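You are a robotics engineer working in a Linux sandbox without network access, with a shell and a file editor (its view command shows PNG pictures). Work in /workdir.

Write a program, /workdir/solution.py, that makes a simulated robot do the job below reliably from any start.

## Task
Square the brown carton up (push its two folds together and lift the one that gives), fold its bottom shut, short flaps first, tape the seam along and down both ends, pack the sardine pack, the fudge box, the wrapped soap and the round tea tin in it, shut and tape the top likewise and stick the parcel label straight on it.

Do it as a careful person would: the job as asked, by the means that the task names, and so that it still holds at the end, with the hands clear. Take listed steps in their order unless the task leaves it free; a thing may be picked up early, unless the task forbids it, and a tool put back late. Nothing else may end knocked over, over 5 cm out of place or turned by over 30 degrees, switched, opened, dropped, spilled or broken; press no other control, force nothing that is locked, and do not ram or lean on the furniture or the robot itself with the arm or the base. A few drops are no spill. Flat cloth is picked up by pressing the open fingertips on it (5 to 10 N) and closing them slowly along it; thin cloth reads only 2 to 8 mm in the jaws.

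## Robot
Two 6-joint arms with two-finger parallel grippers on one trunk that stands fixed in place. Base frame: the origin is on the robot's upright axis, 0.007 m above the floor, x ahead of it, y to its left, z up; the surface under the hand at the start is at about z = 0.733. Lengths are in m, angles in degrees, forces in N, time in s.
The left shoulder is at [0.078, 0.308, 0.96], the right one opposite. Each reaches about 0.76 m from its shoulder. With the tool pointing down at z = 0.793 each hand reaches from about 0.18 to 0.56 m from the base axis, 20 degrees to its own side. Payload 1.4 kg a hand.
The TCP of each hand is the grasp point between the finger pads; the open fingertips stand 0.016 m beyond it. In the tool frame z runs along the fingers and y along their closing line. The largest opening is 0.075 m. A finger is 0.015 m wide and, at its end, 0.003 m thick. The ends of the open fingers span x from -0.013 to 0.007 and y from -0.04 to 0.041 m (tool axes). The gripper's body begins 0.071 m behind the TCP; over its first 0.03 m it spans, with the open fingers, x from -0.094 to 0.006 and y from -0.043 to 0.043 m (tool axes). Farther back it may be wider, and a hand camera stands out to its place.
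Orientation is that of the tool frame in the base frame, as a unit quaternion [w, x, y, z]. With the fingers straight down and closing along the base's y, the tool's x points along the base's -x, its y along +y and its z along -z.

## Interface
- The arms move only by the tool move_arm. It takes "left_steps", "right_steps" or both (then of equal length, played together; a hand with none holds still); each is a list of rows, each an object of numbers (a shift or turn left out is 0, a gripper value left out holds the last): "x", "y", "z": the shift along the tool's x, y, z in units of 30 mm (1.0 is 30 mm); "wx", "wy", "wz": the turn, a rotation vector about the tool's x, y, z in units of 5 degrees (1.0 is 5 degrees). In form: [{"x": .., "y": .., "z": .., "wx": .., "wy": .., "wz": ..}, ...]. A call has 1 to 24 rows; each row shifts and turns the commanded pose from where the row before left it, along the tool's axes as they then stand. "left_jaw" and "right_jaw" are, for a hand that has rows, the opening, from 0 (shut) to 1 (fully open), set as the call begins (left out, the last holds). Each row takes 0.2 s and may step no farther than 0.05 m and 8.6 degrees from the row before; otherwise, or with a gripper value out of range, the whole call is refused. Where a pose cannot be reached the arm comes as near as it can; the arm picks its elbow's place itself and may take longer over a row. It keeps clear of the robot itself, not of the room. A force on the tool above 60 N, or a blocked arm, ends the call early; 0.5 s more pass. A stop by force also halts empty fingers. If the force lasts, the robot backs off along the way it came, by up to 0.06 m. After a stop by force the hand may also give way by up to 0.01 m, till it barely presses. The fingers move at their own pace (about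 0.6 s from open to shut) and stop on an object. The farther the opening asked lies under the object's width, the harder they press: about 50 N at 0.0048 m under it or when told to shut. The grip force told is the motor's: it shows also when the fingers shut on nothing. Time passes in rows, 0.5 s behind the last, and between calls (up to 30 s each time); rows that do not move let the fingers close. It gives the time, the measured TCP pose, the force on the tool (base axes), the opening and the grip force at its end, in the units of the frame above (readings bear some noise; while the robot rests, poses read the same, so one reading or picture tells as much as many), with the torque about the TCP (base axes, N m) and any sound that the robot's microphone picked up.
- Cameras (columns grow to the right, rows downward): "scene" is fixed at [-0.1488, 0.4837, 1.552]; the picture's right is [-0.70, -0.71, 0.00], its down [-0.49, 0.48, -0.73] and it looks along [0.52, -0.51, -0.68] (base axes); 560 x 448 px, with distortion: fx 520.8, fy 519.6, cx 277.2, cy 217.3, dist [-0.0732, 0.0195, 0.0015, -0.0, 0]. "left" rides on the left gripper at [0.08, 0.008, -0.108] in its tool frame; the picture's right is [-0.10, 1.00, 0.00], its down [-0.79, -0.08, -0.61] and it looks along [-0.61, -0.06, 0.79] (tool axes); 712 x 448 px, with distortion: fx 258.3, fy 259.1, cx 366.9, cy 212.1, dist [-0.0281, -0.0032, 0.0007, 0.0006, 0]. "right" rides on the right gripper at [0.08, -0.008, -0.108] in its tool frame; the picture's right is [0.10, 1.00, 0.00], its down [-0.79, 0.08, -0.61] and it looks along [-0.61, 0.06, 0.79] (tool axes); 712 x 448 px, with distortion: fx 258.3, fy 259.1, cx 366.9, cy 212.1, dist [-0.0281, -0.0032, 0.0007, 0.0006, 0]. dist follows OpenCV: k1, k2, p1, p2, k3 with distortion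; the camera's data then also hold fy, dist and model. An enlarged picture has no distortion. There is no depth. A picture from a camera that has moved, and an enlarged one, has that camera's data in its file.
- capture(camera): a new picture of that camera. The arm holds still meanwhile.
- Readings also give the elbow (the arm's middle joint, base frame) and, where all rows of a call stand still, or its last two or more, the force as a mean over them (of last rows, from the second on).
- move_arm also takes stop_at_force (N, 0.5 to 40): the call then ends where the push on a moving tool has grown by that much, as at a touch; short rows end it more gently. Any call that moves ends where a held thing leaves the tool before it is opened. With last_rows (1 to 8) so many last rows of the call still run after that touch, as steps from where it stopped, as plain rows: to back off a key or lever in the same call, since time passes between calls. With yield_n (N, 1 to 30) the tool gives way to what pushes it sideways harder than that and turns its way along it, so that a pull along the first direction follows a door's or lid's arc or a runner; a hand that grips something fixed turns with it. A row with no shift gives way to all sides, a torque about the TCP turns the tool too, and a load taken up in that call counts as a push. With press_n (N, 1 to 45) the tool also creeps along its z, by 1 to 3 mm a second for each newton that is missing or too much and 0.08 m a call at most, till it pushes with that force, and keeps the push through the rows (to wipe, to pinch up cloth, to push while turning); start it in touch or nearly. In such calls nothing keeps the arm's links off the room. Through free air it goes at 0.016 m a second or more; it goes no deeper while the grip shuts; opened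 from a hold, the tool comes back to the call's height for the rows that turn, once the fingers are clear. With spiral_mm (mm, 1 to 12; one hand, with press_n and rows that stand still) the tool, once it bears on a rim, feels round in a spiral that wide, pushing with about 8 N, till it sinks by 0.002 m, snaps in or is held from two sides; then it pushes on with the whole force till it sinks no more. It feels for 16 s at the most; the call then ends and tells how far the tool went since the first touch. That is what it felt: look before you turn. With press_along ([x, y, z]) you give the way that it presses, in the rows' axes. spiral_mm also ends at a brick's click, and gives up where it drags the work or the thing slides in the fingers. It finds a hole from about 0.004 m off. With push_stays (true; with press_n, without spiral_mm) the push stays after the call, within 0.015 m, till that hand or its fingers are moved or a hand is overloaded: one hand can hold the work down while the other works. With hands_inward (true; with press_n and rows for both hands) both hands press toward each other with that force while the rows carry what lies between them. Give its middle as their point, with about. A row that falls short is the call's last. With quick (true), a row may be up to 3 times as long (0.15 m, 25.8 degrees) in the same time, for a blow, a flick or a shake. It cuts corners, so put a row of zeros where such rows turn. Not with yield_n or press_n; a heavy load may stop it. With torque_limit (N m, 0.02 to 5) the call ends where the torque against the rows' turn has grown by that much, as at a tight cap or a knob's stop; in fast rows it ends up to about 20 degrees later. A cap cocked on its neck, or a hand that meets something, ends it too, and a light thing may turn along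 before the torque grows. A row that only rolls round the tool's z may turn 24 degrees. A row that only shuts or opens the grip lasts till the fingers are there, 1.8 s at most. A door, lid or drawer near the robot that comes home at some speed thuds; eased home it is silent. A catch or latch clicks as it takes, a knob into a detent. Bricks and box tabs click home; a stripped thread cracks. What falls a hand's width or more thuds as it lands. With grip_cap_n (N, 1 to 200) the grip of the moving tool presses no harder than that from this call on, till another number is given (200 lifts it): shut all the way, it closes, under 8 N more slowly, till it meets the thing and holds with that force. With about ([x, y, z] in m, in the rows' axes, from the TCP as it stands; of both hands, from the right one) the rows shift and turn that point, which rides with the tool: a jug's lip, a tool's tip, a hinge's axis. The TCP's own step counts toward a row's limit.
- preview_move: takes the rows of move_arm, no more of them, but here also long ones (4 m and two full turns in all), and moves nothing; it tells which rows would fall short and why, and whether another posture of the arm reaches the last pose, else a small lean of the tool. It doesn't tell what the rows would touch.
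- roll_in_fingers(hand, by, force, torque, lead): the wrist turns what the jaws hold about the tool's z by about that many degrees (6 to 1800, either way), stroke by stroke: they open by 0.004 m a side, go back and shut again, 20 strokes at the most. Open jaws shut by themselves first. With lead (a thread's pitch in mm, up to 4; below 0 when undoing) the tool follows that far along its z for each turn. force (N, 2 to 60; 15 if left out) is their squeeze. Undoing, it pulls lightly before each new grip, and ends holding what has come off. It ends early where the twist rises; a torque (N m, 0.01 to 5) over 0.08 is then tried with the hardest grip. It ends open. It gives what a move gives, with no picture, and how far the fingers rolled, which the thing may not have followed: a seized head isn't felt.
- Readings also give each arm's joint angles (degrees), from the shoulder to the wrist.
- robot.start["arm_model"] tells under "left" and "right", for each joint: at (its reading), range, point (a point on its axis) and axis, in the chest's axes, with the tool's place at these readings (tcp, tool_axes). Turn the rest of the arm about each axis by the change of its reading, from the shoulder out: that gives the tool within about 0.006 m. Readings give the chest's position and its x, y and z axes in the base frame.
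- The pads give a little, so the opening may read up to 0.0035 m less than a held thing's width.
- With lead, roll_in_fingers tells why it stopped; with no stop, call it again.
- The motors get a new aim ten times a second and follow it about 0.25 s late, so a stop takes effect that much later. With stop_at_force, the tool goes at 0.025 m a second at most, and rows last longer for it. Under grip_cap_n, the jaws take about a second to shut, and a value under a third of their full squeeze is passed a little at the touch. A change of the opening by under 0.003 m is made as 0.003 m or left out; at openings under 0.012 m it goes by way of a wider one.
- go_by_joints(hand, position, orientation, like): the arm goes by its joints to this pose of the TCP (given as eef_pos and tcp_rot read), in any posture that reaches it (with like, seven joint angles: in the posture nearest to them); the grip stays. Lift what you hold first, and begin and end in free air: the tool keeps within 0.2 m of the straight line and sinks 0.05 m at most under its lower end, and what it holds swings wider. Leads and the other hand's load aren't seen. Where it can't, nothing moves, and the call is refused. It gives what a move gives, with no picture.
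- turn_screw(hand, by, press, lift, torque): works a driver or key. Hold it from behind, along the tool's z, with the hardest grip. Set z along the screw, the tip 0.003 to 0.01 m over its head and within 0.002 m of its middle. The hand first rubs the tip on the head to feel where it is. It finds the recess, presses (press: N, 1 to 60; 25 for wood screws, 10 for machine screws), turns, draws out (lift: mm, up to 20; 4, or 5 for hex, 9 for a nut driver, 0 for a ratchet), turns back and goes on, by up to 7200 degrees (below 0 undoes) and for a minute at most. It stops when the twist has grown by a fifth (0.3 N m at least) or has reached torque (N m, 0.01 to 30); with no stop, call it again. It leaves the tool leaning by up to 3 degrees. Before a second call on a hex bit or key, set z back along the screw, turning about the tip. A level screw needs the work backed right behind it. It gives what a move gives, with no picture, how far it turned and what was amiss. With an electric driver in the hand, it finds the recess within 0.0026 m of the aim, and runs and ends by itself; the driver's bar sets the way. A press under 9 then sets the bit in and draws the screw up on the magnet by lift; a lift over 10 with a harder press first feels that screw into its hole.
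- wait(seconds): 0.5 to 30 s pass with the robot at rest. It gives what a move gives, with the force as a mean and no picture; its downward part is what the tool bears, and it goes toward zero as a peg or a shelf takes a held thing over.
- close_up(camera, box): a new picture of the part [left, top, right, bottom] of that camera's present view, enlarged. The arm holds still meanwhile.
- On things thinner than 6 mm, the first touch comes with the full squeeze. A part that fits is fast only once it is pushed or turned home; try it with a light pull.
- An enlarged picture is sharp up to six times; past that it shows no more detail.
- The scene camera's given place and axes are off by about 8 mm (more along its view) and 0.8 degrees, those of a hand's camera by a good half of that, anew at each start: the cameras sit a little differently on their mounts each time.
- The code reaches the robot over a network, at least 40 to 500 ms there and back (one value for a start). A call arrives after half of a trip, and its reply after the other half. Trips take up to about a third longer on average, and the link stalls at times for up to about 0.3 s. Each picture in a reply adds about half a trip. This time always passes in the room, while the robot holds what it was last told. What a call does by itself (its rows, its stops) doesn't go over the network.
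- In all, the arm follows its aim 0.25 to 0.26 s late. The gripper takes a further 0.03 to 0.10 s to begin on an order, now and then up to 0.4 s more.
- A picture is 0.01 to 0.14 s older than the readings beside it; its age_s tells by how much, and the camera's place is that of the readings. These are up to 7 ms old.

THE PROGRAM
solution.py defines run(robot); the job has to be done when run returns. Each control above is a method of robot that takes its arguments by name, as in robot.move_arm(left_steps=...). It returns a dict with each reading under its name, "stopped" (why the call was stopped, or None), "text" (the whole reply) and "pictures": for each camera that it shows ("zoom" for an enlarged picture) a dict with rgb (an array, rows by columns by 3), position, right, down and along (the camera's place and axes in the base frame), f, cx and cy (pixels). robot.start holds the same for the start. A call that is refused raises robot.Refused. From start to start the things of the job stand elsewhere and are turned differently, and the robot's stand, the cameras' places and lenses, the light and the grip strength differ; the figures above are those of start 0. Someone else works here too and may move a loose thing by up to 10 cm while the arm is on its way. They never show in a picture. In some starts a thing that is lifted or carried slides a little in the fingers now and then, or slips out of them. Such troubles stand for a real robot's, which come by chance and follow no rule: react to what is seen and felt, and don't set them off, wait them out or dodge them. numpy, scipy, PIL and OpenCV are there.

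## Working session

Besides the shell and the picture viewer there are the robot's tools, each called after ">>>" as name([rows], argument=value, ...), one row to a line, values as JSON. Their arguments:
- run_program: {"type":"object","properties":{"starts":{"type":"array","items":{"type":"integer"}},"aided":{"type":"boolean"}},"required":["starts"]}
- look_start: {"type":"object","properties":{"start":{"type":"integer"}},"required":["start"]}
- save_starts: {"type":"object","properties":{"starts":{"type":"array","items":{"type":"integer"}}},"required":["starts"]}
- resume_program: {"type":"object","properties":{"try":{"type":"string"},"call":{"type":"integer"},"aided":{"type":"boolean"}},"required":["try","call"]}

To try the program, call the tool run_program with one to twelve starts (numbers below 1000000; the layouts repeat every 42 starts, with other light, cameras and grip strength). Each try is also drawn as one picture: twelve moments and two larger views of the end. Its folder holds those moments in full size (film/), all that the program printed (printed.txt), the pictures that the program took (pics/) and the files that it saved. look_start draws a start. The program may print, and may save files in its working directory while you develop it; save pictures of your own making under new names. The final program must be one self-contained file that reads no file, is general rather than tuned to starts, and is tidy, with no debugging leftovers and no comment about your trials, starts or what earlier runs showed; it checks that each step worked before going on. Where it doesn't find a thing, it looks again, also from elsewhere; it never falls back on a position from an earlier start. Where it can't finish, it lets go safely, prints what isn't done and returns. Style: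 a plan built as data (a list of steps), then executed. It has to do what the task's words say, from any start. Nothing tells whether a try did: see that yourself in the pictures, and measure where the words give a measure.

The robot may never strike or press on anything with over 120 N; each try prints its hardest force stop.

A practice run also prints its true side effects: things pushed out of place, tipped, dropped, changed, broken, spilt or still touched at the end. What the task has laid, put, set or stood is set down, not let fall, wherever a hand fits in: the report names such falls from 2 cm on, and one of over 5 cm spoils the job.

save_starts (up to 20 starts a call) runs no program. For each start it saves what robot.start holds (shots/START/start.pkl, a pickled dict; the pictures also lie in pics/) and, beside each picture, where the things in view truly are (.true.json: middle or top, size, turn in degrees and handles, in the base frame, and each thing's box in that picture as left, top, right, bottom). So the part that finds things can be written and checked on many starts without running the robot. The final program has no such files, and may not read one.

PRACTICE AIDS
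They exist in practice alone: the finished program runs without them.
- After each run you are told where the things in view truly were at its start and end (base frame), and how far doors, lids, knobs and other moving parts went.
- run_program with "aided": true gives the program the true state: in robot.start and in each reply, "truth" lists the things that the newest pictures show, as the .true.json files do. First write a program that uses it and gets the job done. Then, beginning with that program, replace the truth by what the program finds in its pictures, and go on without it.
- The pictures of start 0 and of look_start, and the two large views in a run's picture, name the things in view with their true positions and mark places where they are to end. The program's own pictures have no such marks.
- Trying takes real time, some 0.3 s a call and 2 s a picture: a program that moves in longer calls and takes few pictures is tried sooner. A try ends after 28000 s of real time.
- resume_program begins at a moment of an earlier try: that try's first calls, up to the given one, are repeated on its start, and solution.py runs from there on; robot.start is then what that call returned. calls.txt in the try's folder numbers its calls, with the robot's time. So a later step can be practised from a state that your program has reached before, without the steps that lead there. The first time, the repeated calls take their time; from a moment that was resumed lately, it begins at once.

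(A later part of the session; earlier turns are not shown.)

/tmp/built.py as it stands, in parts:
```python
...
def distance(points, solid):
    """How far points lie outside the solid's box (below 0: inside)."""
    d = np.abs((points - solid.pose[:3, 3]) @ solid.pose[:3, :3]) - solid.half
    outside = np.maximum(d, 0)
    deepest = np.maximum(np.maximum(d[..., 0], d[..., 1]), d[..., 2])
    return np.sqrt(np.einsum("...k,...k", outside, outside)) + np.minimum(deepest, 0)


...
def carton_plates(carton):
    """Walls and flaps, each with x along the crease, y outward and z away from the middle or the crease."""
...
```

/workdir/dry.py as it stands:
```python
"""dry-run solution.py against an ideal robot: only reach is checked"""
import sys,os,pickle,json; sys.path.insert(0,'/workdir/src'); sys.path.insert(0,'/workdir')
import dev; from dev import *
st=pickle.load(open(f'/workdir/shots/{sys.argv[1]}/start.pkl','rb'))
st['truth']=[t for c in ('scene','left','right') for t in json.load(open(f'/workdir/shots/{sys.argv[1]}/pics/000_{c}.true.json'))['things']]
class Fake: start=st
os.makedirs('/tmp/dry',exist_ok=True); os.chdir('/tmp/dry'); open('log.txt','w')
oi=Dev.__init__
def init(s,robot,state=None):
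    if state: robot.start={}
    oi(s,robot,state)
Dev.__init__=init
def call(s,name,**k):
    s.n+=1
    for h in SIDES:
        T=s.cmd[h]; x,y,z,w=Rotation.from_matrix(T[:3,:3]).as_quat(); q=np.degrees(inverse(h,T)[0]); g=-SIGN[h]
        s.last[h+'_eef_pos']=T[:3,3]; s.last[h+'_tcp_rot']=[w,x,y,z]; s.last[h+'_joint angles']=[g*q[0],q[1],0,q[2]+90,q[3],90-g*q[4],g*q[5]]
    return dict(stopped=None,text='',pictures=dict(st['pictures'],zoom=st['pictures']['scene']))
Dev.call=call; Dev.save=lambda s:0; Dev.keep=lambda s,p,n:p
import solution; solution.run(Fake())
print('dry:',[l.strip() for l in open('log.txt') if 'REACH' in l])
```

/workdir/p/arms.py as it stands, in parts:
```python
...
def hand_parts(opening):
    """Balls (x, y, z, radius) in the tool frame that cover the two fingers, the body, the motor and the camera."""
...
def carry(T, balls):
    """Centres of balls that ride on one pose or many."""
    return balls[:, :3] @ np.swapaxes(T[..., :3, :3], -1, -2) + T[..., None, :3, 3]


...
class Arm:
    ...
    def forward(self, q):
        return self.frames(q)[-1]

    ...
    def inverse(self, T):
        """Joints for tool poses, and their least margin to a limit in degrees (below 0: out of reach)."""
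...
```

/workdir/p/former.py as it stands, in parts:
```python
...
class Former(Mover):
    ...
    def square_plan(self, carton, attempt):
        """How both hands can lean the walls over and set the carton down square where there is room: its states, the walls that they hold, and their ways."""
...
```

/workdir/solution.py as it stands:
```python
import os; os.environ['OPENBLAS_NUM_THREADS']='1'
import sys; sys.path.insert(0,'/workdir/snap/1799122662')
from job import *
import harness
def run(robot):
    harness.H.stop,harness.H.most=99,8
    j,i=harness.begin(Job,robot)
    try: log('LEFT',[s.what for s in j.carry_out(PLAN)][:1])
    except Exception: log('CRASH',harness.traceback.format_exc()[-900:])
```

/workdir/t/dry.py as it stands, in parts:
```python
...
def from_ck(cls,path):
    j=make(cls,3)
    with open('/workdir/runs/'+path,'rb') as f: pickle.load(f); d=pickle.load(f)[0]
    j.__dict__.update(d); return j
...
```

View /workdir/v/a.png

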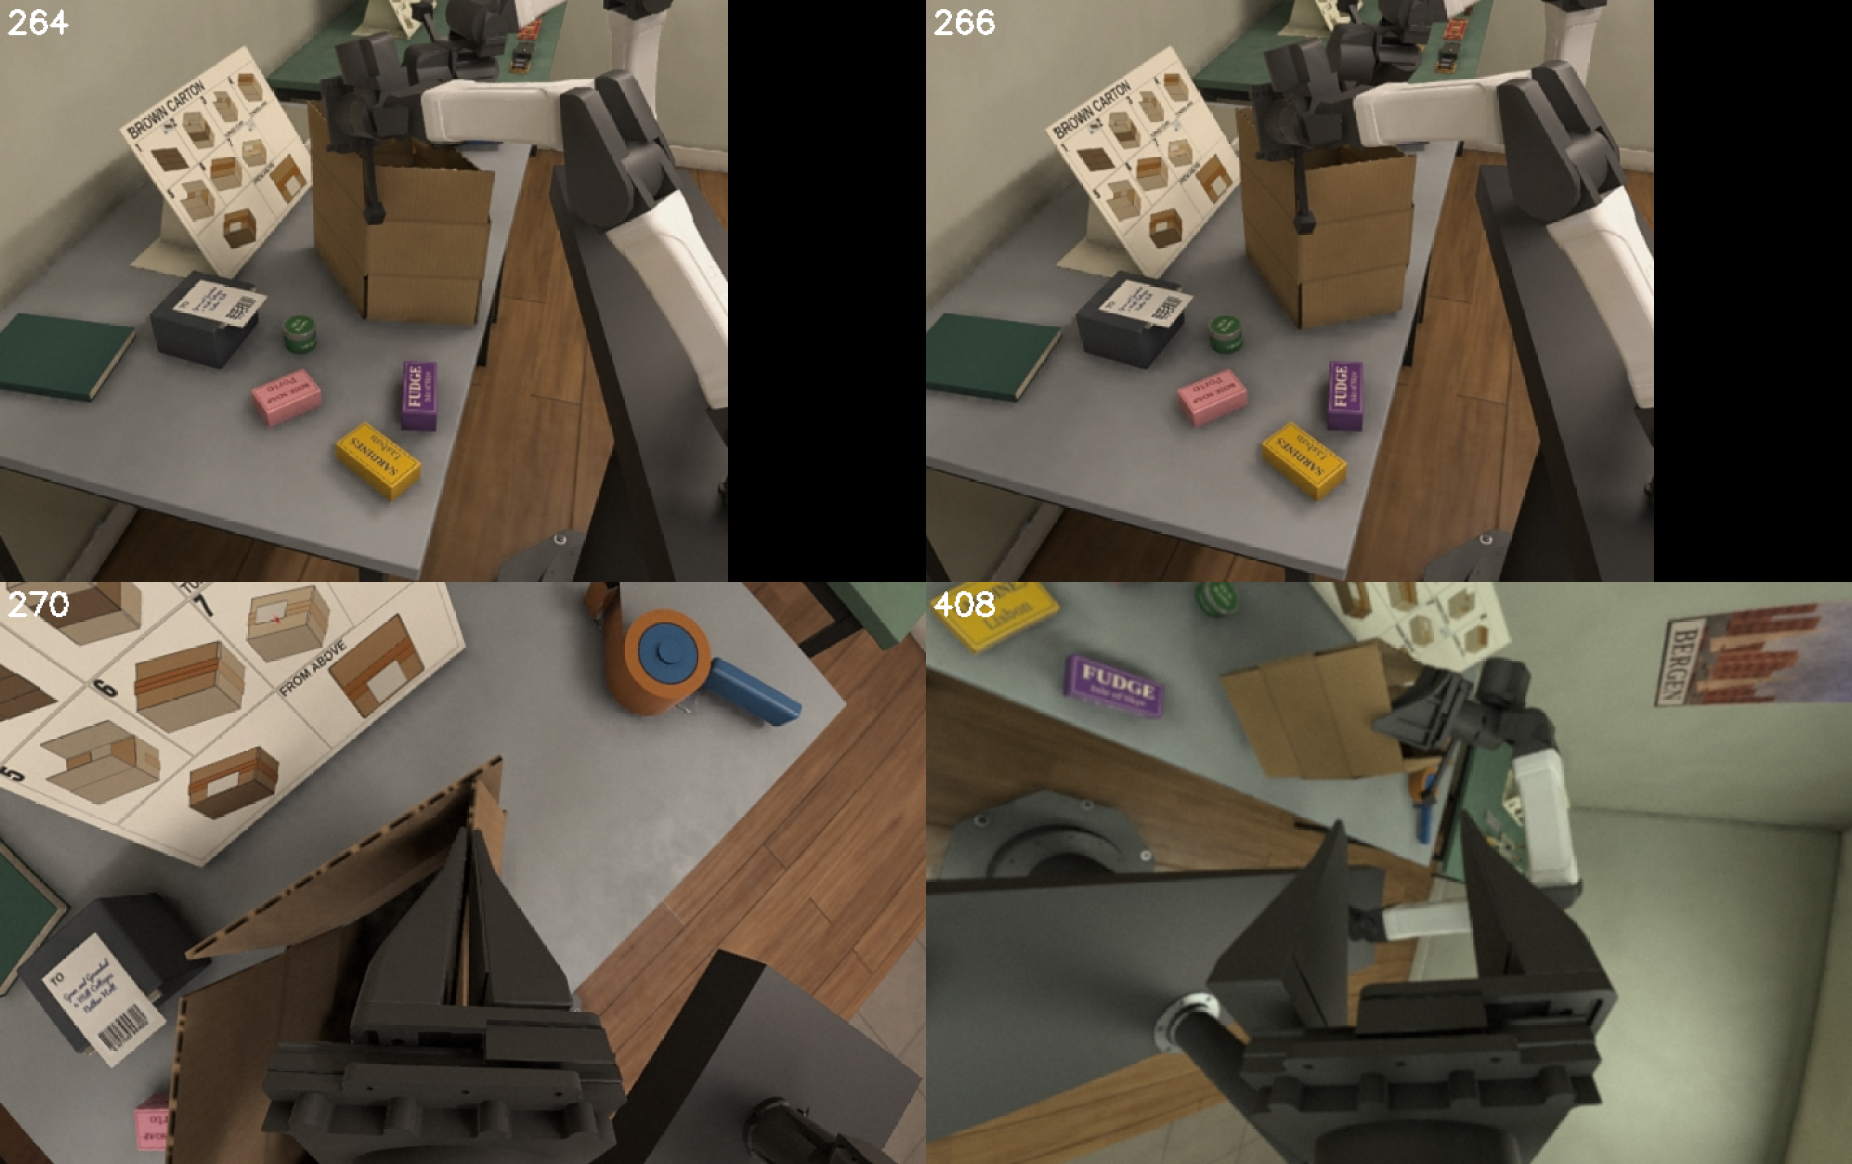

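```bash
cd /workdir; cat p/planner.py; sed -n 1,75p p/arms.py
```

```text
from rig import *

# ---------------------------------------------------------------- planning moves

# One moment of a move: a pose for each candidate, the jaws' opening, the solids to keep off,
# those that the fingertips may touch, balls that cover what is held, and the other arm's joints.
Stage = namedtuple("Stage", "poses opening solids touched held other", defaults=((), np.zeros((0, 4)), None))
Choice = namedtuple("Choice", "cost side poses index")

# A hand's tips, the corners of its body and its camera.
HAND_ENDS = np.vstack([[*TIP, 0], hand_parts(0)[2], hand_parts(0)[4][-1]])


def tool_turns():
    """An even spread of tool orientations, from level to straight down."""
    n = np.arange(160) + 0.5
    z = 0.05 - 1.05 * n / len(n)
    ways = np.c_[np.sqrt(1 - z * z) * np.cos(2.39996 * n), np.sqrt(1 - z * z) * np.sin(2.39996 * n), z]
    return (axes(ways, X)[:, None] @ rot(Z, np.arange(0, 360, 20))).reshape(-1, 3, 3)


ANY_TURN = tool_turns()


def tip_at(point, R):
    """Tool poses that put the fingertips at the point."""
    return pose(point - R @ TIP, R)


def balls_round(solids, frame):
    """Balls that roughly cover solids, in the given frame."""
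    balls = []
    for solid in moved(inv(frame), solids):
        r = max(min(solid.half), 0.008)
        inside = np.maximum(np.array(solid.half) - r, 0) * (1 if solid.sides == 4 else 0.8)
        centres = grid(*[np.linspace(-h, h, int(2 * h / (r + 0.025)) + 2) if h > 0.005 else [0] for h in inside])
        balls.append(np.c_[apply(solid.pose, centres), np.full(len(centres), r)])
    return np.concatenate(balls)


def viewpoints(side, target, distances, elevations):
    """Tool poses whose camera sees the target just beyond the fingertips."""
    far, around, down, roll = grid(distances, range(0, 360, 15), elevations, range(0, 360, 20)).T
    looking = rot(Z, around) @ rot(Y, down + 90)
    return pose(target - far[:, None] * looking[:, :, 2], looking @ rot(Z, roll) @ rot(X, -18)) @ inv(MOUNT[side])


def stacked(stages):
    return np.array(np.broadcast_arrays(*[np.reshape(stage.poses, (-1, 4, 4)) for stage in stages]))


def cheapest(choices):
    return min(choices, key=lambda choice: choice[0])


class Planner(Rig):
    """Knows where the things are, and finds postures and ways that keep off them."""

    def __init__(self, robot):
        super().__init__(robot)
        self.table, self.things, self.mishaps = 0.74, {}, []

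    def solids(self, *but):
        """The things' solids. The room under the label's free end counts as one, so that no way leads through the label."""
        things = {name: thing for name, thing in self.things.items() if name not in but}
        shelter = [Solid(things["feeder"].pose @ pose(-0.037 * Z), (*LABEL[:2], 0.036))] if "feeder" in things else []
        return [solid for name, thing in things.items() for solid in shape(name, thing)] + shelter

    def cramp(self, side, Q, stage, room=None):
        """How much each ball of the arm lacks of its clearance at each joint vector: 0 for nothing, 1 at a touch.

        The robot keeps clear of itself by its readings, so there has to be room by those, too."""
        hand = np.vstack(hand_parts(stage.opening) + [stage.held])
        (centres, radii), as_read = self.arms[side].balls(Q, hand), AS_READ[side].balls(Q - self.arms[side].offsets, hand)[0]
        behind = np.ones(len(radii))
        behind[:len(hand)] = np.r_[TIP[2] - hand[:len(hand) - len(stage.held), 2], np.full(len(stage.held), 0.009)]
        want = np.clip(0.3 * behind, 0.004, 0.022) if room is None else np.full(len(radii), room)
        firm = (behind > 0.01) | (room is not None)
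        lack = np.maximum(1 - (centres[..., 2] - radii - self.table - 1.5 * (room or 0)) / want, 0) * firm
        lack = np.maximum(lack, 1.2 - (off_trunk(as_read, radii) - 0.4 * (room or 0) - self.wariness) / 0.024)
        flat = centres.reshape(-1, len(radii), 3)
        middles = flat.mean(0)
        sweep = np.linalg.norm(flat - middles, axis=2).max(0) + radii + want
        for solids, counted in ((stage.solids, True), (stage.touched, firm)):
            for solid in solids:
                near = np.flatnonzero((distance(middles, solid) < sweep) & counted)
                if len(near):
                    lack[..., near] = np.maximum(lack[..., near], 1 - (distance(centres[..., near, :], solid) - radii[near]) / want[near])
        big = np.flatnonzero((radii > 0.0075) | (behind < 0.005))
        own = big[big < len(hand)]
        upper = carry(self.arms[side].frames(Q)[1], np.outer([0, 0.06, 0.12, 0.18], [0, 0, 1, 0]))
        for others, size in ((upper, 0.045), (SHOULDER[side] + POLE, 0.062)):
            apart = np.linalg.norm(centres[..., own, None, :] - others[..., None, :, :], axis=-1).min(-1) - radii[own] - size
            lack[..., own] = np.maximum(lack[..., own], 1.5 - (apart - self.wariness) / 0.03)
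        if stage.other is not None:
            other = OTHER[side]
            theirs = np.vstack(hand_parts(self.opening(other)) + [self.load[other].balls])
            for mine, arm, q in ((centres, self.arms[other], stage.other), (as_read, AS_READ[other], stage.other - self.arms[other].offsets)):
                others, sizes = arm.balls(q, theirs)
                mine, others = mine[..., big, :], np.vstack([others, SHOULDER[other] + POLE])
                reach, sizes = (r + 0.008 * (r > 0.033) for r in (radii[big], np.r_[sizes, [0.056] * len(POLE)]))
                apart = np.sqrt(np.maximum((mine ** 2).sum(-1)[..., None] + (others ** 2).sum(-1) - 2 * mine @ others.T, 0))
                lack[..., big] = np.maximum(lack[..., big], 1 - ((apart - sizes).min(-1) - reach - self.wariness) / (0.03 + min(room or 0, 0.03)))
        return lack

    def rate(self, side, stages, prefer=0.0, stay=0.01, slack=np.inf):
        """What each candidate costs in reach and clearance; those that cannot come within slack of the best get no cost."""
        Q, margin = self.arms[side].inverse(stacked(stages))
        margin = np.minimum(margin, 84 - np.degrees(np.abs(Q[..., 4]))).min(0)
        cost = prefer + 2 * np.maximum(0, 1 - margin / 20) ** 2 + (12 - margin) * (margin < 2) + stay * ((Q[0] - self.aim[side]) ** 2).sum(-1)
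        cost = cost + 10 * (np.abs(np.diff(Q, axis=0)) > 2.2).any((0, 2))
        order, total = np.argsort(cost), np.full(len(cost), np.inf)
        for first in range(0, min(len(order), 1500), 150):
            batch = order[first:first + 150]
            if first and cost[batch[0]] > min(total.min() + slack, cost.min() + 10):
                break
            lack = np.array([self.cramp(side, q[batch], stage).max(-1) for q, stage in zip(Q, stages)])
            total[batch] = cost[batch] + 4 * lack.max(0) ** 2
            if total[batch].min() == total.min():  #D
                n = total[batch].argmin()  #D
                self.why = (side, round(total.min(), 2), "margin", round(margin[batch[n]]), "lack", lack[:, n].round(1), "q", np.degrees(Q[0, batch[n]]).round())  #D
        return total

    def choose(self, side, stages, prefer=0.0, stay=0.01):
        """The candidate that is best within reach and clear of things at all stages; rather not one that passes where the step has gone wrong before."""
        poses = stacked(stages)
        shunned = sum((np.exp(-(((poses - hands[side]) / [0.5, 0.5, 0.5, 0.04]) ** 2).sum((2, 3)).min(0)) for hands in self.mishaps), np.zeros(poses.shape[1]))
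        total = self.rate(side, stages, prefer + shunned, stay, -0.2)
        n = total.argmin()
        WHYS[total[n] - shunned[n]] = self.why  #D
        return Choice(total[n] - shunned[n], side, poses[:, n], n)

    def route(self, side, goal, stage):
        """Joint vectors, a row apart, along a smooth way to the goal that keeps off everything. A heavy load is kept low."""
        start, chance = self.aim[side], np.random.default_rng(int(10 * self.reply["time"]))

        def ways(bows, count):
            u = (0.5 - 0.5 * np.cos(np.linspace(0, math.pi, count)))[:, None]
            return start + u * (goal - start) + np.hstack([9 * u * (1 - u) ** 3, 16 * (u - u * u) ** 2, 9 * u ** 3 * (1 - u)]) @ bows

        ends = self.cramp(side, np.array([start, goal]), stage, 0.03)
        ends = np.maximum(ends, np.minimum(0.3, ends.max(1, keepdims=True)))
        places = self.arms[side].forward(np.array([start, goal]))[:, :3, 3]

        def costs(bows):
            Q = ways(bows, 26)[:, 1:-1]
            passed = self.arms[side].forward(Q)[..., None, :3, 3] - places
            away, lofty = np.linalg.norm(passed, axis=-1), np.maximum(passed[..., 2].min(-1) - 0.06, 0).max(-1) * (self.load[side].weight > 2)
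            lack = np.maximum(self.cramp(side, Q, stage, 0.03) - (ends * np.clip(1.1 - away[..., None] / 0.15, 0, 1)).max(-2), 0).max(-1)
            low = np.minimum(np.maximum(self.arms[side].limits()[0] + 0.1, [-3, -1.3, -1.2, -3, -1.3, -3]), np.minimum(start, goal))
            high = np.maximum(np.minimum(self.arms[side].limits()[1] - 0.1, [3, 3, 3, 3, 1.3, 3]), np.maximum(start, goal))
            beyond = np.maximum(0, np.maximum(low - Q, Q - high)).sum((1, 2))
            beyond += 10 * np.maximum(0, min(0.06, outreach(start), outreach(goal)) - outreach(Q)).sum(1)
            length = np.linalg.norm(np.diff(Q, axis=1) * [1, 1, 1, 0.5, 0.5, 0.3], axis=2).sum(1)
            return 5 * (lack ** 2).sum(1) + 20 * beyond + 3 * lofty, length, lack.max(1)

        raised = np.array([[0, -0.3, 0, 0.3, 0, 0], [0, 0, -0.3, 0.3, 0, 0], [0, -0.3, -0.1, 0, 0, 0], [0, -0.3, 0.15, 0, 0, 0]])
        bows = np.concatenate([np.zeros((1, 3, 6))] + [raised[:, None] * np.array(shares)[:, None] * size for size in (0.4, 1, 1.8)
                                                       for shares in ((1, 0, 0), (0, 0, 1), (0.8, 0, 0.8))])
        for width in (0.3, 0.2, 0.4, 0.15, 0.3, 0.1, 0.15, 0.07, 0.05, 0.03):
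            harm, length, worst = costs(bows)
            order = np.argsort(harm + length)
            best = bows[order[0]]
            if harm[order[0]] < 0.1:
                break
            noise = chance.normal(size=(50, 3, 6)) * width * chance.uniform(0.1, 1, (50, 3, 1))
            bows = np.concatenate([bows[order[:5]], bows[order[np.arange(50) % 5]] * chance.uniform(0.8, 1.1, (50, 1, 1)) + noise])
        if harm[order[0]] > 0.3:  #D
            log("   route", side, "harm", harm[order[0]], "worst", worst[order[0]], "ends", ends, "length", length[order[0]])  #D
        if worst[order[0]] > 0.9:
            raise Failed(f"the {side} arm has no free way")
        Q = ways(best, 100)
        far, turned = gap(self.arms[side].forward(Q[:-1]), self.arms[side].forward(Q[1:]))
        rows = np.r_[0, np.cumsum(np.max([far / 0.04, turned / 7, np.abs(np.diff(Q, axis=0)).max(1) / 0.17], 0))]
        at = np.linspace(0, rows[-1], int(rows[-1]) + 2)[1:]
        return np.transpose([np.interp(np.r_[at[:-1], rows[-1] - min(0.3, 0.3 * rows[-1]), rows[-1]], rows, column) for column in Q.T])

    def go(self, side, goal, opening=None, but=()):
        """Take a hand through free air to a pose."""
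        widest = max(self.opening(side), opening or 0)
        stage = Stage(goal, widest, self.solids(*but), (), self.load[side].balls, self.joints(OTHER[side]))
        self.bias[side] = np.zeros(6)
        self.play({side: self.route(side, self.arms[side].inverse(goal)[0], stage)}, jaws=None if opening is None else {side: opening})
        if not self.load[side].weight:
            self.learn_friction(side)

    def drawn_back(self, side, start, up):
        """A pose this much higher that the hand can go straight to. It may swing outwards to ease the wrist. A flap that it holds down is no hindrance."""
        x, y, swing = grid(*[(-0.06, -0.03, 0, 0.03, 0.06)] * 2, (0, 0.15, 0.3)).T
        turns = expm(np.outer(swing, unit(np.cross(start[:3, 3] - SHOULDER[side], Z))))
        goals, balls = tip_at(apply(start, TIP) + np.c_[x, y, 0 * x + up], turns @ start[:3, :3]), np.vstack(hand_parts(self.opening(side))[:2])
        solids = [solid for solid in self.solids() if abs(solid.pose[2, 1]) < 0.6 or (distance(carry(start, balls), solid) - balls[:, 3]).min() > 0.006]
        stages = [Stage(blend(start, goals, share), self.opening(side), (), solids, self.load[side].balls, self.joints(OTHER[side])) for share in (0.3, 0.6, 1)]
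        return self.choose(side, stages, 8 * np.hypot(x, y) + 4 * swing).poses[-1]

    def nearness(self, side, Q, points):
        """How near the arm comes to the points, at one joint vector or many."""
        return KDTree(points).query(self.arms[side].balls(Q, HAND_ENDS)[0])[0].min(-1)

    def lookout(self, side, target, far=0.42, aside=0.3, keep_off=None):
        """Take a hand out of the other's way, and away from any points given, to where its camera sees the target."""
        poses = viewpoints(side, target, far * np.array([0.7, 0.85, 1, 1.15, 1.3]), (35, 45, 55, 65, 75))
        eyes = (poses @ MOUNT[side])[:, :3, 3] - target
        prefer = (30 * (np.linalg.norm(eyes, axis=1) - far) ** 2 + 4 * (unit(eyes)[:, 2] - 0.75) ** 2
                  + 60 * np.maximum(0, aside - SIGN[side] * (poses[:, 1, 3] - target[1])) ** 2
                  + 200 * np.maximum(0, self.table + 0.24 - poses[:, 2, 3]) ** 2 + 200 * np.maximum(0, 0.15 - poses[:, 0, 3]) ** 2
                  + (np.maximum(0, 0.05 - off_trunk(carry(poses, HAND_ENDS), 0.016).min(1)) / 0.02) ** 2)
        Q, margin = self.arms[side].inverse(poses)
        fair = margin > min(0, margin.max() - 5)
        poses, prefer = poses[fair], prefer[fair]
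        parts = self.arms[side].balls(Q[fair], hand_parts(0)[3])[0] - target
        prefer += np.maximum(0, 1 - np.linalg.norm(np.cross(parts, unit(self.scene["position"] - target)), axis=2) / 0.2).mean(1) * 3
        if keep_off is not None:
            prefer += (np.maximum(0, 0.2 - self.nearness(side, Q[fair], keep_off)) / 0.04) ** 2
        stage = Stage(poses, OPEN, self.solids(), (), self.load[side].balls, self.joints(OTHER[side]))
        self.go(side, self.choose(side, [stage], prefer, 0.03).poses[0])
from geometry import *

# ---------------------------------------------------------------- the robot's build

SIDES = ("left", "right")
SIGN = {"left": 1.0, "right": -1.0}
OTHER = {"left": "right", "right": "left"}

# Joint vectors are in radians: base yaw, three pitches, wrist yaw, roll; all right-handed,
# and zero with the upper arm upright and the rest pointing ahead.
UPPER, FORE, FORE_UP, WRIST, HAND, HAND_SIDE = 0.264, 0.245, 0.06, 0.074, 0.1663, 0.044
LINKS = pose([[0, 0, 0], [0.02, 0, 0], [0, 0, UPPER], [FORE, 0, FORE_UP], [WRIST, 0, 0], [0, 0, 0]])
JOINT_AXES = (2, 1, 1, 1, 2, 0)
TOOL = pose([HAND, 0, -HAND_SIDE], np.column_stack([-Z, Y, X]))
SHOULDER = {side: np.array([0.06, 0.3 * SIGN[side], 0.96]) for side in SIDES}
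LOW = {"left": np.radians([-173, -88, -88, -88, -88, -118]), "right": np.radians([-148, -88, -88, -88, -88, -118])}
HIGH = {"left": np.radians([148, 118, 85, 88, 88, 118]), "right": np.radians([173, 118, 85, 88, 88, 118])}
STIFFNESS = np.array([80.0, 80, 80, 10, 10, 10])
FRICTION = np.radians([0.4, 1.0, 1.0, 1.2, 1.2, 1.2])
MOUNT = {side: pose([0.08, 0.008 * s, -0.108], axes([-0.61, -0.06 * s, 0.79], [-0.1 * s, 1, 0])) for side, s in SIGN.items()}
TRUE_AT = np.radians([0, 10, 16, 64, 0, 0])
TIP = np.array([-0.003, 0.0, 0.016])
ARM_BALLS = {1: np.array([(0, 0, 0.065, 0.042), (0, 0, 0.13, 0.042), (0, 0, 0.2, 0.042)]),
             2: np.array([(0, 0, 0, 0.055), (0.06, 0, 0.06, 0.045), (0.12, 0, 0.06, 0.038), (0.18, 0, 0.06, 0.038), (0.02, 0, 0.045, 0.08)]),
             3: np.array([(0, 0, 0, 0.045), (0.03, 0, 0.05, 0.035), (0.074, 0, 0.06, 0.037)])}
POLE = np.outer([-0.09, -0.04, 0.02], Z)
TRUNK = [Solid(pose([0, 0, 0.82]), (0.165, 0.42, 0.036)), Solid(pose([-0.05, 0, 1.2]), (0.05, 0.1, 0.4))]


def hand_parts(opening):
    """Balls (x, y, z, radius) in the tool frame that cover the two fingers, the body, the motor and the camera."""
    finger = []
    for s in (0.0, 0.2, 0.45, 0.7, 0.95):
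        r = 0.0015 + 0.011 * s
        finger += [(x, opening / 2 + r, 0.0145 - 0.078 * s, r) for x in np.linspace(0.005 - r, r - 0.010 - 0.078 * s, 2 + (s > 0.5))]
    return [np.array(finger), np.array(finger) * [1, -1, 1, 1],
            grid((-0.008, -0.044, -0.080), (-0.029, 0.029), [-0.085], [0.016]),
            grid([-0.044], [0], (-0.12, -0.15, -0.175), [0.032]),
            np.vstack([grid((0.005, 0.023, 0.041, 0.059), [0], [-0.122], [0.008]), (0.088, 0, -0.118, 0.018)])]


def carry(T, balls):
    """Centres of balls that ride on one pose or many."""
    return balls[:, :3] @ np.swapaxes(T[..., :3, :3], -1, -2) + T[..., None, :3, 3]


def outreach(q):
    """How far the wrist's middle is ahead of the arm's upright axis. Near that, the robot loses track of the posture."""
    pitches = np.cumsum(q[..., 1:4], -1)
    return 0.02 + np.sin(pitches) @ [UPPER, FORE_UP, 0] + np.cos(pitches) @ [0, FORE, WRIST]


class Arm:
    """An arm's geometry. Its trim holds the offsets of its joints, and nudges of its camera and of its stand.

    The stand is placed so that the offsets leave the TCP where it is read in the posture TRUE_AT.
    Joint vectors, poses and trims may be single or come in arrays."""

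    def __init__(self, side, trim=np.zeros(18)):
        self.side, self.offsets, self.mount = side, trim[..., :6], MOUNT[side] @ nudge(trim[..., 6:12])
        self.stand = pose(SHOULDER[side])
        read, bare = (self.forward(q)[..., :3, 3] for q in (TRUE_AT, TRUE_AT + self.offsets))
        self.stand = pose(read) @ nudge(trim[..., 12:]) @ pose(-bare) @ self.stand

    def frames(self, q):
        """Frames of the six links and of the tool."""
        q = np.asarray(q)
        T, frames, cos, sin = self.stand, [], np.cos(q), np.sin(q)
        for n, k in enumerate(JOINT_AXES):
            M = LINKS[n] + np.zeros(q.shape[:-1] + (1, 1))
            i, j = (k + 1) % 3, (k + 2) % 3
            M[..., i, i], M[..., j, j], M[..., j, i], M[..., i, j] = cos[..., n], cos[..., n], sin[..., n], -sin[..., n]
            T = T @ M
            frames.append(T)
        return frames + [T @ TOOL]
```

```bash
cd /workdir; cat t/dry.py
```

```text
from common import *
from survey import *
import copy
LAY=pickle.load(open('/workdir/t/lay.pkl','rb')); st=pickle.load(open('/workdir/shots/9/start.pkl','rb'))
def make(cls,n):
    class Fake:
        start=st; Refused=KeyError; t=0
        def move_arm(s,**k):
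            s.t+=.7+.2*max([len(b) for a,b in k.items() if 'steps' in a]+[0]); r=dict(j.reply,stopped=None,text='',time=s.t)
            for h in SIDES:
                T=AS_READ[h].forward(j.aim[h]); r[h+'_eef_pos']=T[:3,3]; r[h+'_tcp_rot']=np.roll(Rotation.from_matrix(T[:3,:3]).as_quat(),1)
                if h+'_jaw' in k: r[h+'_grip_width']=max(k[h+'_jaw']*.075,getattr(j,'fake_width',.003))
            return r
        wait=move_arm
    class Dry(cls):
        def shoot(s,*a,**k): pass
        look=shoot
        def watch(s,*g,**k):
            if g: s.things['carton']=g[0]
            return s.carton
        def close_look(s,side,name): j.fake_width=2*GOODS[name][1][1] if name in GOODS else .022; return True
        def review(s): pass
        def check_held(s,side): pass
        def pinch(s,*a): j.fake_width=.003; cls.pinch(s,*a)
    j=Dry(Fake()); j.table,j.things=copy.deepcopy(LAY[n]); j.home=dict(j.things)
    feet=corners([s for s in j.solids() if s.colour]); j.free=cv2.convexHull(feet[feet[:,2]<j.table+.02,:2].astype(np.float32))[:,0].astype(float)
    j.step_back(); return j
def from_ck(cls,path):
    j=make(cls,3)
    with open('/workdir/runs/'+path,'rb') as f: pickle.load(f); d=pickle.load(f)[0]
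    j.__dict__.update(d); return j
def replay(cls,run,n,count=3):
    """A job in the state of the last checkpoint before call n, with the readings and the last pictures of call n; its real watch() is j.real_watch."""
    import harness,os,types
    ck=[f for f in sorted(glob.glob(f'/workdir/runs/{run}/ck*.pkl')) if int(f[-8:-4])<=n][-1]
    j=from_ck(cls,ck[14:]); shots=[]
    for k in range(n-count+1,n+1):
        d=pickle.load(open(f'/workdir/runs/{run}/shot{k:03d}.pkl','rb')); r=j.reply=d['last']; p=d['pic']
        cam=min(SIDES,key=lambda s:np.linalg.norm(np.array(r[s+'_eef_pos'])-p['position'])); cam=cam if np.linalg.norm(np.array(r[cam+'_eef_pos'])-p['position'])<.2 else 'scene'
        shots.append(j.snapshot(cam,p))
    j.restart(*SIDES); harness.H.T=d['T']; harness.H.job=j; j.true=harness.true_carton()
    j.look=lambda *a,**k:[j.view(s) for s in shots]; j.real_watch=types.MethodType(cls.watch,j); return j
```

```bash
cd /workdir/t; cat > q1.py <<'E'
from dry import *
from job import *
j=from_ck(Job,'129_start47/ck0246.pkl')
c=j.carton
cartons,walls,ch=j.square_plan(c,0)
print(walls, why(*ch))
for cc,w in zip(ch,walls):
    P=carton_plates(c); fl=P[w,'bottom']
    rel=inv(fl.pose)@cc.poses[1]
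    print(cc.side, mm(rel[:3,3]), rel[:3,:3].round(2))
    balls=np.vstack(hand_parts(PINCH)); cen=carry(cc.poses[1],balls)
    for k,s in P.items():
        d=distance(cen,s)-balls[:,3]; print('  ',k,mm(d.min()),d.argmin())
    q=j.arms[cc.side].inverse(cc.poses)[0]; print(np.degrees(q).round())
    print('pos',mm(cc.poses[1][:3,3]), mm(AS_READ[cc.side].forward(q[1]-j.arms[cc.side].offsets)[:3,3]))
E
OPENBLAS_NUM_THREADS=1 python3 q1.py
```

```text
('back', 'front') [('left', np.float64(2.81), 'margin', 14, 'lack', array([0. , 0.3, 0.3, 0.4, 0.7, 0.4, 0.4, 0. ]), 'q', array([-40.,  44., -38.,  15., -21.,   5.])), ('right', np.float64(2.74), 'margin', 3, 'lack', array([0.4, 0.4, 0.4, 0.3, 0. , 0.2, 0.3, 0.2]), 'q', array([ 30.,  10.,  -1.,  85., -40., -88.]))]
left [-28.   0.  24.] [[-0.34 -0.    0.94]
 [-0.    1.   -0.  ]
 [-0.94  0.   -0.34]]
   left 31.0 37
   back 37.0 37
   right 125.0 12
   front 138.0 37
   ('left', 'top') 111.0 37
   ('back', 'top') 117.0 37
   ('right', 'top') 190.0 12
   ('front', 'top') 180.0 37
   ('left', 'bottom') 15.0 34
   ('back', 'bottom') 17.0 24
   ('right', 'bottom') 104.0 13
   ('front', 'bottom') 105.0 21
[[-40.  44. -38.  15. -21.   5.]
 [-41.  47. -30.   4. -20.   5.]
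 [-41.  47. -33.   7. -20.   5.]
 [-39.  42. -24.   4. -24.   6.]
 [-39.  26.   2.  -6. -24.   6.]
 [-39.  41. -23.   3. -24.   6.]
 [-39.  42. -21.   1. -24.   6.]
 [-39.  39. -29.  12. -25.   7.]]
pos [ 529. -175.  998.] [ 530. -176. 1003.]
right [-83.  -0.  25.] [[-0.77 -0.   -0.64]
 [-0.    1.    0.  ]
 [ 0.64 -0.   -0.77]]
   left 88.0 28
   back 118.0 23
   right 66.0 13
   front 54.0 13
   ('left', 'top') 169.0 23
   ('back', 'top') 189.0 23
   ('right', 'top') 151.0 13
   ('front', 'top') 151.0 13
   ('left', 'bottom') 50.0 28
   ('back', 'bottom') 104.0 23
   ('right', 'bottom') 32.0 12
   ('front', 'bottom') 11.0 29
[[  30.   10.   -1.   85.  -40.  -88.]
 [  28.   10.   15.   68.  -40.  -90.]
 [  28.   10.   12.   71.  -40.  -90.]
 [  18.    5.   17.   65.  -40. -100.]
 [   8.   11.   10.   57.  -38. -112.]
 [  18.    5.   17.   64.  -40. -100.]
 [  18.    5.   20.   61.  -40. -100.]
 [  20.    5.    5.   78.  -40.  -97.]]
pos [ 408. -276.  999.] [ 402. -274.  997.]
```

```bash
cd /workdir; cat p/job.py; cat p/packer.py
```

```text
from labeller import *

# ---------------------------------------------------------------- the plan

# A step also counts as failed if things lie so oddly that a reckoning has no answer.
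MISHAPS = Failed, ArithmeticError, LookupError, TypeError, ValueError


class Job(Labeller):
    """Carries out the steps, and gets over mishaps."""

    def carefully(self, action, *arguments):
        """Do something that may fail without ending the job."""
        try:
            action(*arguments)
        except MISHAPS as failure:
            print(f"  And {failure}.")
            log("  AND" if isinstance(failure, Failed) else "CRASH", failure)  #D

    def set_down(self):
        """If the hands carry the carton, lower it onto the table."""
        carriers = [side for side in SIDES if self.load[side].weight and not self.load[side].name]
        if carriers:
            landed = resting(self.carton, self.table)
            down, self.things["carton"] = landed.pose @ inv(self.carton.pose), landed
            self.load.update({side: Load() for side in carriers})
            self.move({side: down @ self.hand(side) for side in carriers}, 0.04, push=self.push)

    def draw_back(self, side):
        """Let go of all but what the hand is meant to carry, and raise it a little."""
        load = self.load[side] = self.load[side]._replace(point=TIP)
        if load.name in SQUEEZE and self.opening(side) < 0.012:
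            fallen = stances(load.name, self.table)[0]._replace(form=load.thing.form)
            self.things[load.name] = fallen._replace(pose=ground(self.hand(side) @ load.thing.pose, 0) @ fallen.pose)
            self.load[side] = Load()
        self.ease(side)
        if not load.name and 0.001 < self.opening(side) < 0.07:
            self.grip(side, max(0.04, self.opening(side) + 0.015))
        self.move({side: self.drawn_back(side, self.hand(side), 0.05)}, 0.08)

    def recover(self):
        """After a mishap: free both hands, take them away, and see how the carton stands and where a fallen gun lies."""
        self.mishaps.append({side: self.arms[side].forward(self.aim[side]) for side in SIDES})
        self.carefully(self.wait, 2)
        fallen = self.load["right"].weight and self.load["right"].name in ("tape gun", None) and self.opening("right") < 0.012
        self.carefully(self.set_down)
        for side in sorted(SIDES, key=lambda side: not self.load[side].name):
            self.carefully(self.draw_back, side)
        if self.home:
            for side in SIDES + SIDES[:1]:
                self.carefully(self.step_back, side)
            self.carefully(self.find_carton)
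        if fallen:
            self.carefully(self.find_gun)

    def put_away(self, side):
        """Set down what the hand still holds."""
        load = self.load[side]
        if load.name == "tape gun":
            self.return_gun(0)
        elif load.name == "label":
            self.lay_label(0)
        elif load.name:
            self.check_held(side)
            load = self.load[side]
            good = load.thing._replace(pose=ground(self.hand(side), self.table) @ load.grip @ load.thing.pose)
            self.put(side, self.setting_down(load.name, good))
        self.step_back(side)

    def carry_out(self, plan):
        """Gives the steps that could not be done."""
        n, failures = 0, [0] * len(plan)
        n = peek("start") or 0  #D
        while n < len(plan) and max(failures) < TRIES:
            step = plan[n]
            try:
                self.review()
                for side in SIDES:
                    if self.load[side].name in GOODS:
                        self.put_away(side)
                step.action(self, failures[n], *step.arguments)
                if failures[n]:
                    self.wariness, self.mishaps = 0.0, []
                n += 1
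                if peek("checkpoint", self, n, step.action.__name__): return []  #D
            except MISHAPS as failure:
                print(f"Could not {step.what}: {failure}.")
                if peek("failed", self, n, step.action.__name__, failure): return []  #D
                failures[n] += 1
                self.recover()
                n -= step.back * (failures[n] < TRIES)
        for side in SIDES if self.home else ():
            self.carefully(self.put_away, side)
        return plan[n:]


# A step is passed over if its result holds already. When it fails, the work goes on so many steps further back.
Step = namedtuple("Step", "what action arguments back", defaults=((), 0))
TRIES = 6

PLAN = [
    Step("find the things", Job.calibrate),
    Step("lay the tape gun clear of the flat carton", Job.clear_fold),
    Step("lay the flat carton handy", Job.lay_handy),
    Step("open the carton and stand it up", Job.open_up, back=2),
    Step("square the carton", Job.square, back=1),
    Step("crease the short bottom flaps", Job.crease_short, ["bottom"]),
    Step("set the carton handy for folding", Job.set_handy, [2.5], back=1),
    Step("fold the short bottom flaps", Job.fold_short, ["bottom"], back=2),
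    Step("fold the long bottom flaps", Job.fold_long, ["bottom"], back=2),
    Step("set the carton handy for taping", Job.set_for_taping, ["bottom"], back=1),
    Step("tape the bottom", Job.tape, ["bottom"], back=1),
    Step("put the tape gun back", Job.return_gun),
    Step("turn the carton over", Job.turn_over),
    *[Step(f"pack the {name}", Job.pack, [name]) for name in GOODS],
    Step("set the carton handy for folding", Job.set_handy),
    Step("crease the short top flaps", Job.crease_short, ["top"], back=1),
    Step("fold the short top flaps", Job.fold_short, ["top"], back=2),
    Step("fold the long top flaps", Job.fold_long, ["top"], back=3),
    Step("set the carton handy for taping", Job.set_for_taping, ["top"], back=1),
    Step("tape the top", Job.tape, ["top"], back=1),
    Step("put the tape gun back", Job.return_gun),
    Step("take the label", Job.take_label),
    Step("lay the label on the carton", Job.lay_label, back=1),
    Step("press the label down", Job.press_label),
]


def run(robot):
    left = Job(robot).carry_out(PLAN)
    print("Not done: " + "; ".join(step.what for step in left) + "." if left else "The parcel is packed, taped and labelled.")
from taper import *

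# ---------------------------------------------------------------- packing

# How high the floor inside the carton lies. Where the goods go, in their order: how far towards an end, and how far away from the robot.
FLOOR, BERTHS = 0.0075, ((0.057, 0.044), (0.057, 0.046), (0.052, -0.016), (0.022, -0.016))

# The tint that the card gives to the light in there.
LIGHT_INSIDE = np.float32([0.08, 0.13])


class Packer(Taper):
    """Lays the goods side by side in the carton."""

    def watch_packed(self, free=SIDES):
        """Look at the carton. What is packed has gone with it."""
        carton = self.watch(free=free)
        self.things.update({name: thing._replace(pose=carton.pose @ thing.pose) for name, thing in self.packed.items()})
        return carton

    def look_inside(self, name):
        """Look down into the carton: note where the packed goods lie by now, and the named one if it shows there."""
        floor = ground(self.carton.pose, self.table + FLOOR)
        poses = viewpoints("right", floor[:3, 3], (0.36, 0.4), (80, 88))
        self.go("right", self.choose("right", [Stage(poses, OPEN, self.solids(), other=self.joints("left"))], stay=0.3).poses[0], OPEN)
        views, area = self.look(["right"]), np.repeat(floor[:2, 3], 2) + [-0.12, 0.12, -0.12, 0.12]
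        views[0].tones[..., :2] -= LIGHT_INSIDE
        for good in {*self.packed, name}:
            ways = [way._replace(form=self.things[good].form) for way in stances(good, self.table + FLOOR)]
            seen = search(good, views, ways, area, shape("carton", self.carton), lift=0.003, form=[0.02])
            peek("seen", self, good, views, seen)  #D
            if seen.score > SEEN and (np.abs(apply(inv(floor), seen.thing.pose[:3, 3])[:2]) < [LENGTH / 2, WIDTH / 2]).all():
                self.note_packed(good, seen.thing)

    def note_packed(self, name, thing):
        self.things[name], self.packed[name] = thing, thing._replace(pose=inv(self.carton.pose) @ thing.pose)

    def packing(self, name, half):
        """The errand of laying a good with these half sizes at the next berth, or else where there is room, or else on another good."""
        along, across = BERTHS[len(self.packed)]
        floor = ground(self.carton.pose, self.table + FLOOR) @ turn(Z, 180 * (self.carton.pose[0, 1] < 0))
        others = moved(inv(floor), [shape(other, self.things[other])[0] for other in self.packed])
        spots = grid(np.linspace(-0.063, 0.063, 19), (-0.023, -0.017, -0.011, 0.01, 0.028, 0.039, 0.045), [0])
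        spots = np.vstack([spots] + [other.pose[:3, 3] * [1, 1, 2] for other in others])
        costs = np.minimum(((np.abs(spots[:, 0]) - along) / 0.016) ** 2 + ((spots[:, 1] - across) / 0.007) ** 2, 2.5) + 2 * (spots[:, 2] > 0)
        rim = corners([Solid(pose(0.01 * Z), half * [1, 1, 0], None, GOODS[name][2])])
        reach = spots[:, None] + np.vstack([rim, rim * [0.5, 1, 1] * (half[0] > 0.03), rim * [1, 0, 1], grid([0], (-1, 0, 1), [1]) * [0, half[1] + 0.004, 0.01]])
        for other in others:
            costs += (spots[:, 2] == 0) * 4 * np.maximum(0, 1 - distance(reach, other).min(1) / 0.007) ** 2
        lean = 8 + 270 * spots[:, 1]
        goals = floor @ pose(spots + np.outer(half[2] + half[1] * np.radians(lean), Z), rot(X, lean))[costs < costs.min() + 2]
        fence = [Solid(plate.pose @ pose(0.03 * Y), plate.half + 0.03 * Y) for hinge, plate in carton_plates(self.carton).items() if "bottom" not in hinge]
        fence += [other._replace(half=other.half - 0.011) for other in moved(floor, others)]
        return Errand(name, *grips_on(half), np.r_[goals, goals @ turn(Z, 180)], np.tile(costs[costs < costs.min() + 2] - costs.min(), 2), HEIGHT + FLAP + 0.025, fence)

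    def bring_near(self, name):
        """Set a good where the right hand can take it. If other goods fill that part of the table, one of them is moved first."""
        thing = self.things[name]
        offers = [(costs[0] + 6 * (other != name), spots[0], other) for other in GOODS if other not in self.packed
                  for spots, costs in [self.free_spots(name, thing, (), 5, other)]]
        spot, other = cheapest(offers)[1:]
        log("   offers", [(o[2], o[0]) for o in offers])  #D
        if other != name:
            self.shift_aside(other, [Solid(spot, level_frames(name, thing)[1])])
        self.shift_aside(name, handy=5)

    def pack(self, attempt, name):
        """Lay a good in the carton. One that is out of the right hand's reach is first brought nearer."""
        self.watch_packed()
        if attempt:
            self.look_inside(name)
        if name in self.packed:
            return self.forget_packed()
        self.review()
        if attempt:
            self.things[name] = self.hunt(name)
        errand = self.packing(name, level_frames(name, self.things[name])[1])
        cost = self.pick_plan("right", errand)[0]
        log("   pack", name, cost)  #D
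        if cost > FAIR:
            self.bring_near(name)
        self.take(errand, ["right"])
        half = level_frames(name, self.load["right"].thing._replace(pose=self.load["right"].grip @ self.load["right"].thing.pose))[1]
        for _ in range(3):
            carton, choice = self.carton, self.put_plan("right", self.packing(name, half))
            self.make_way(choice)
            self.come_to([choice], [None])
            self.check_held("right")
            if gap(self.watch_packed(free=()).pose, carton.pose)[0] < 0.01:
                break
        self.put("right", self.packing(name, half))
        self.note_packed(name, self.things[name])
        self.look_inside(name)
        self.forget_packed()

    def forget_packed(self):
        self.things = {name: thing for name, thing in self.things.items() if name not in self.packed}
```

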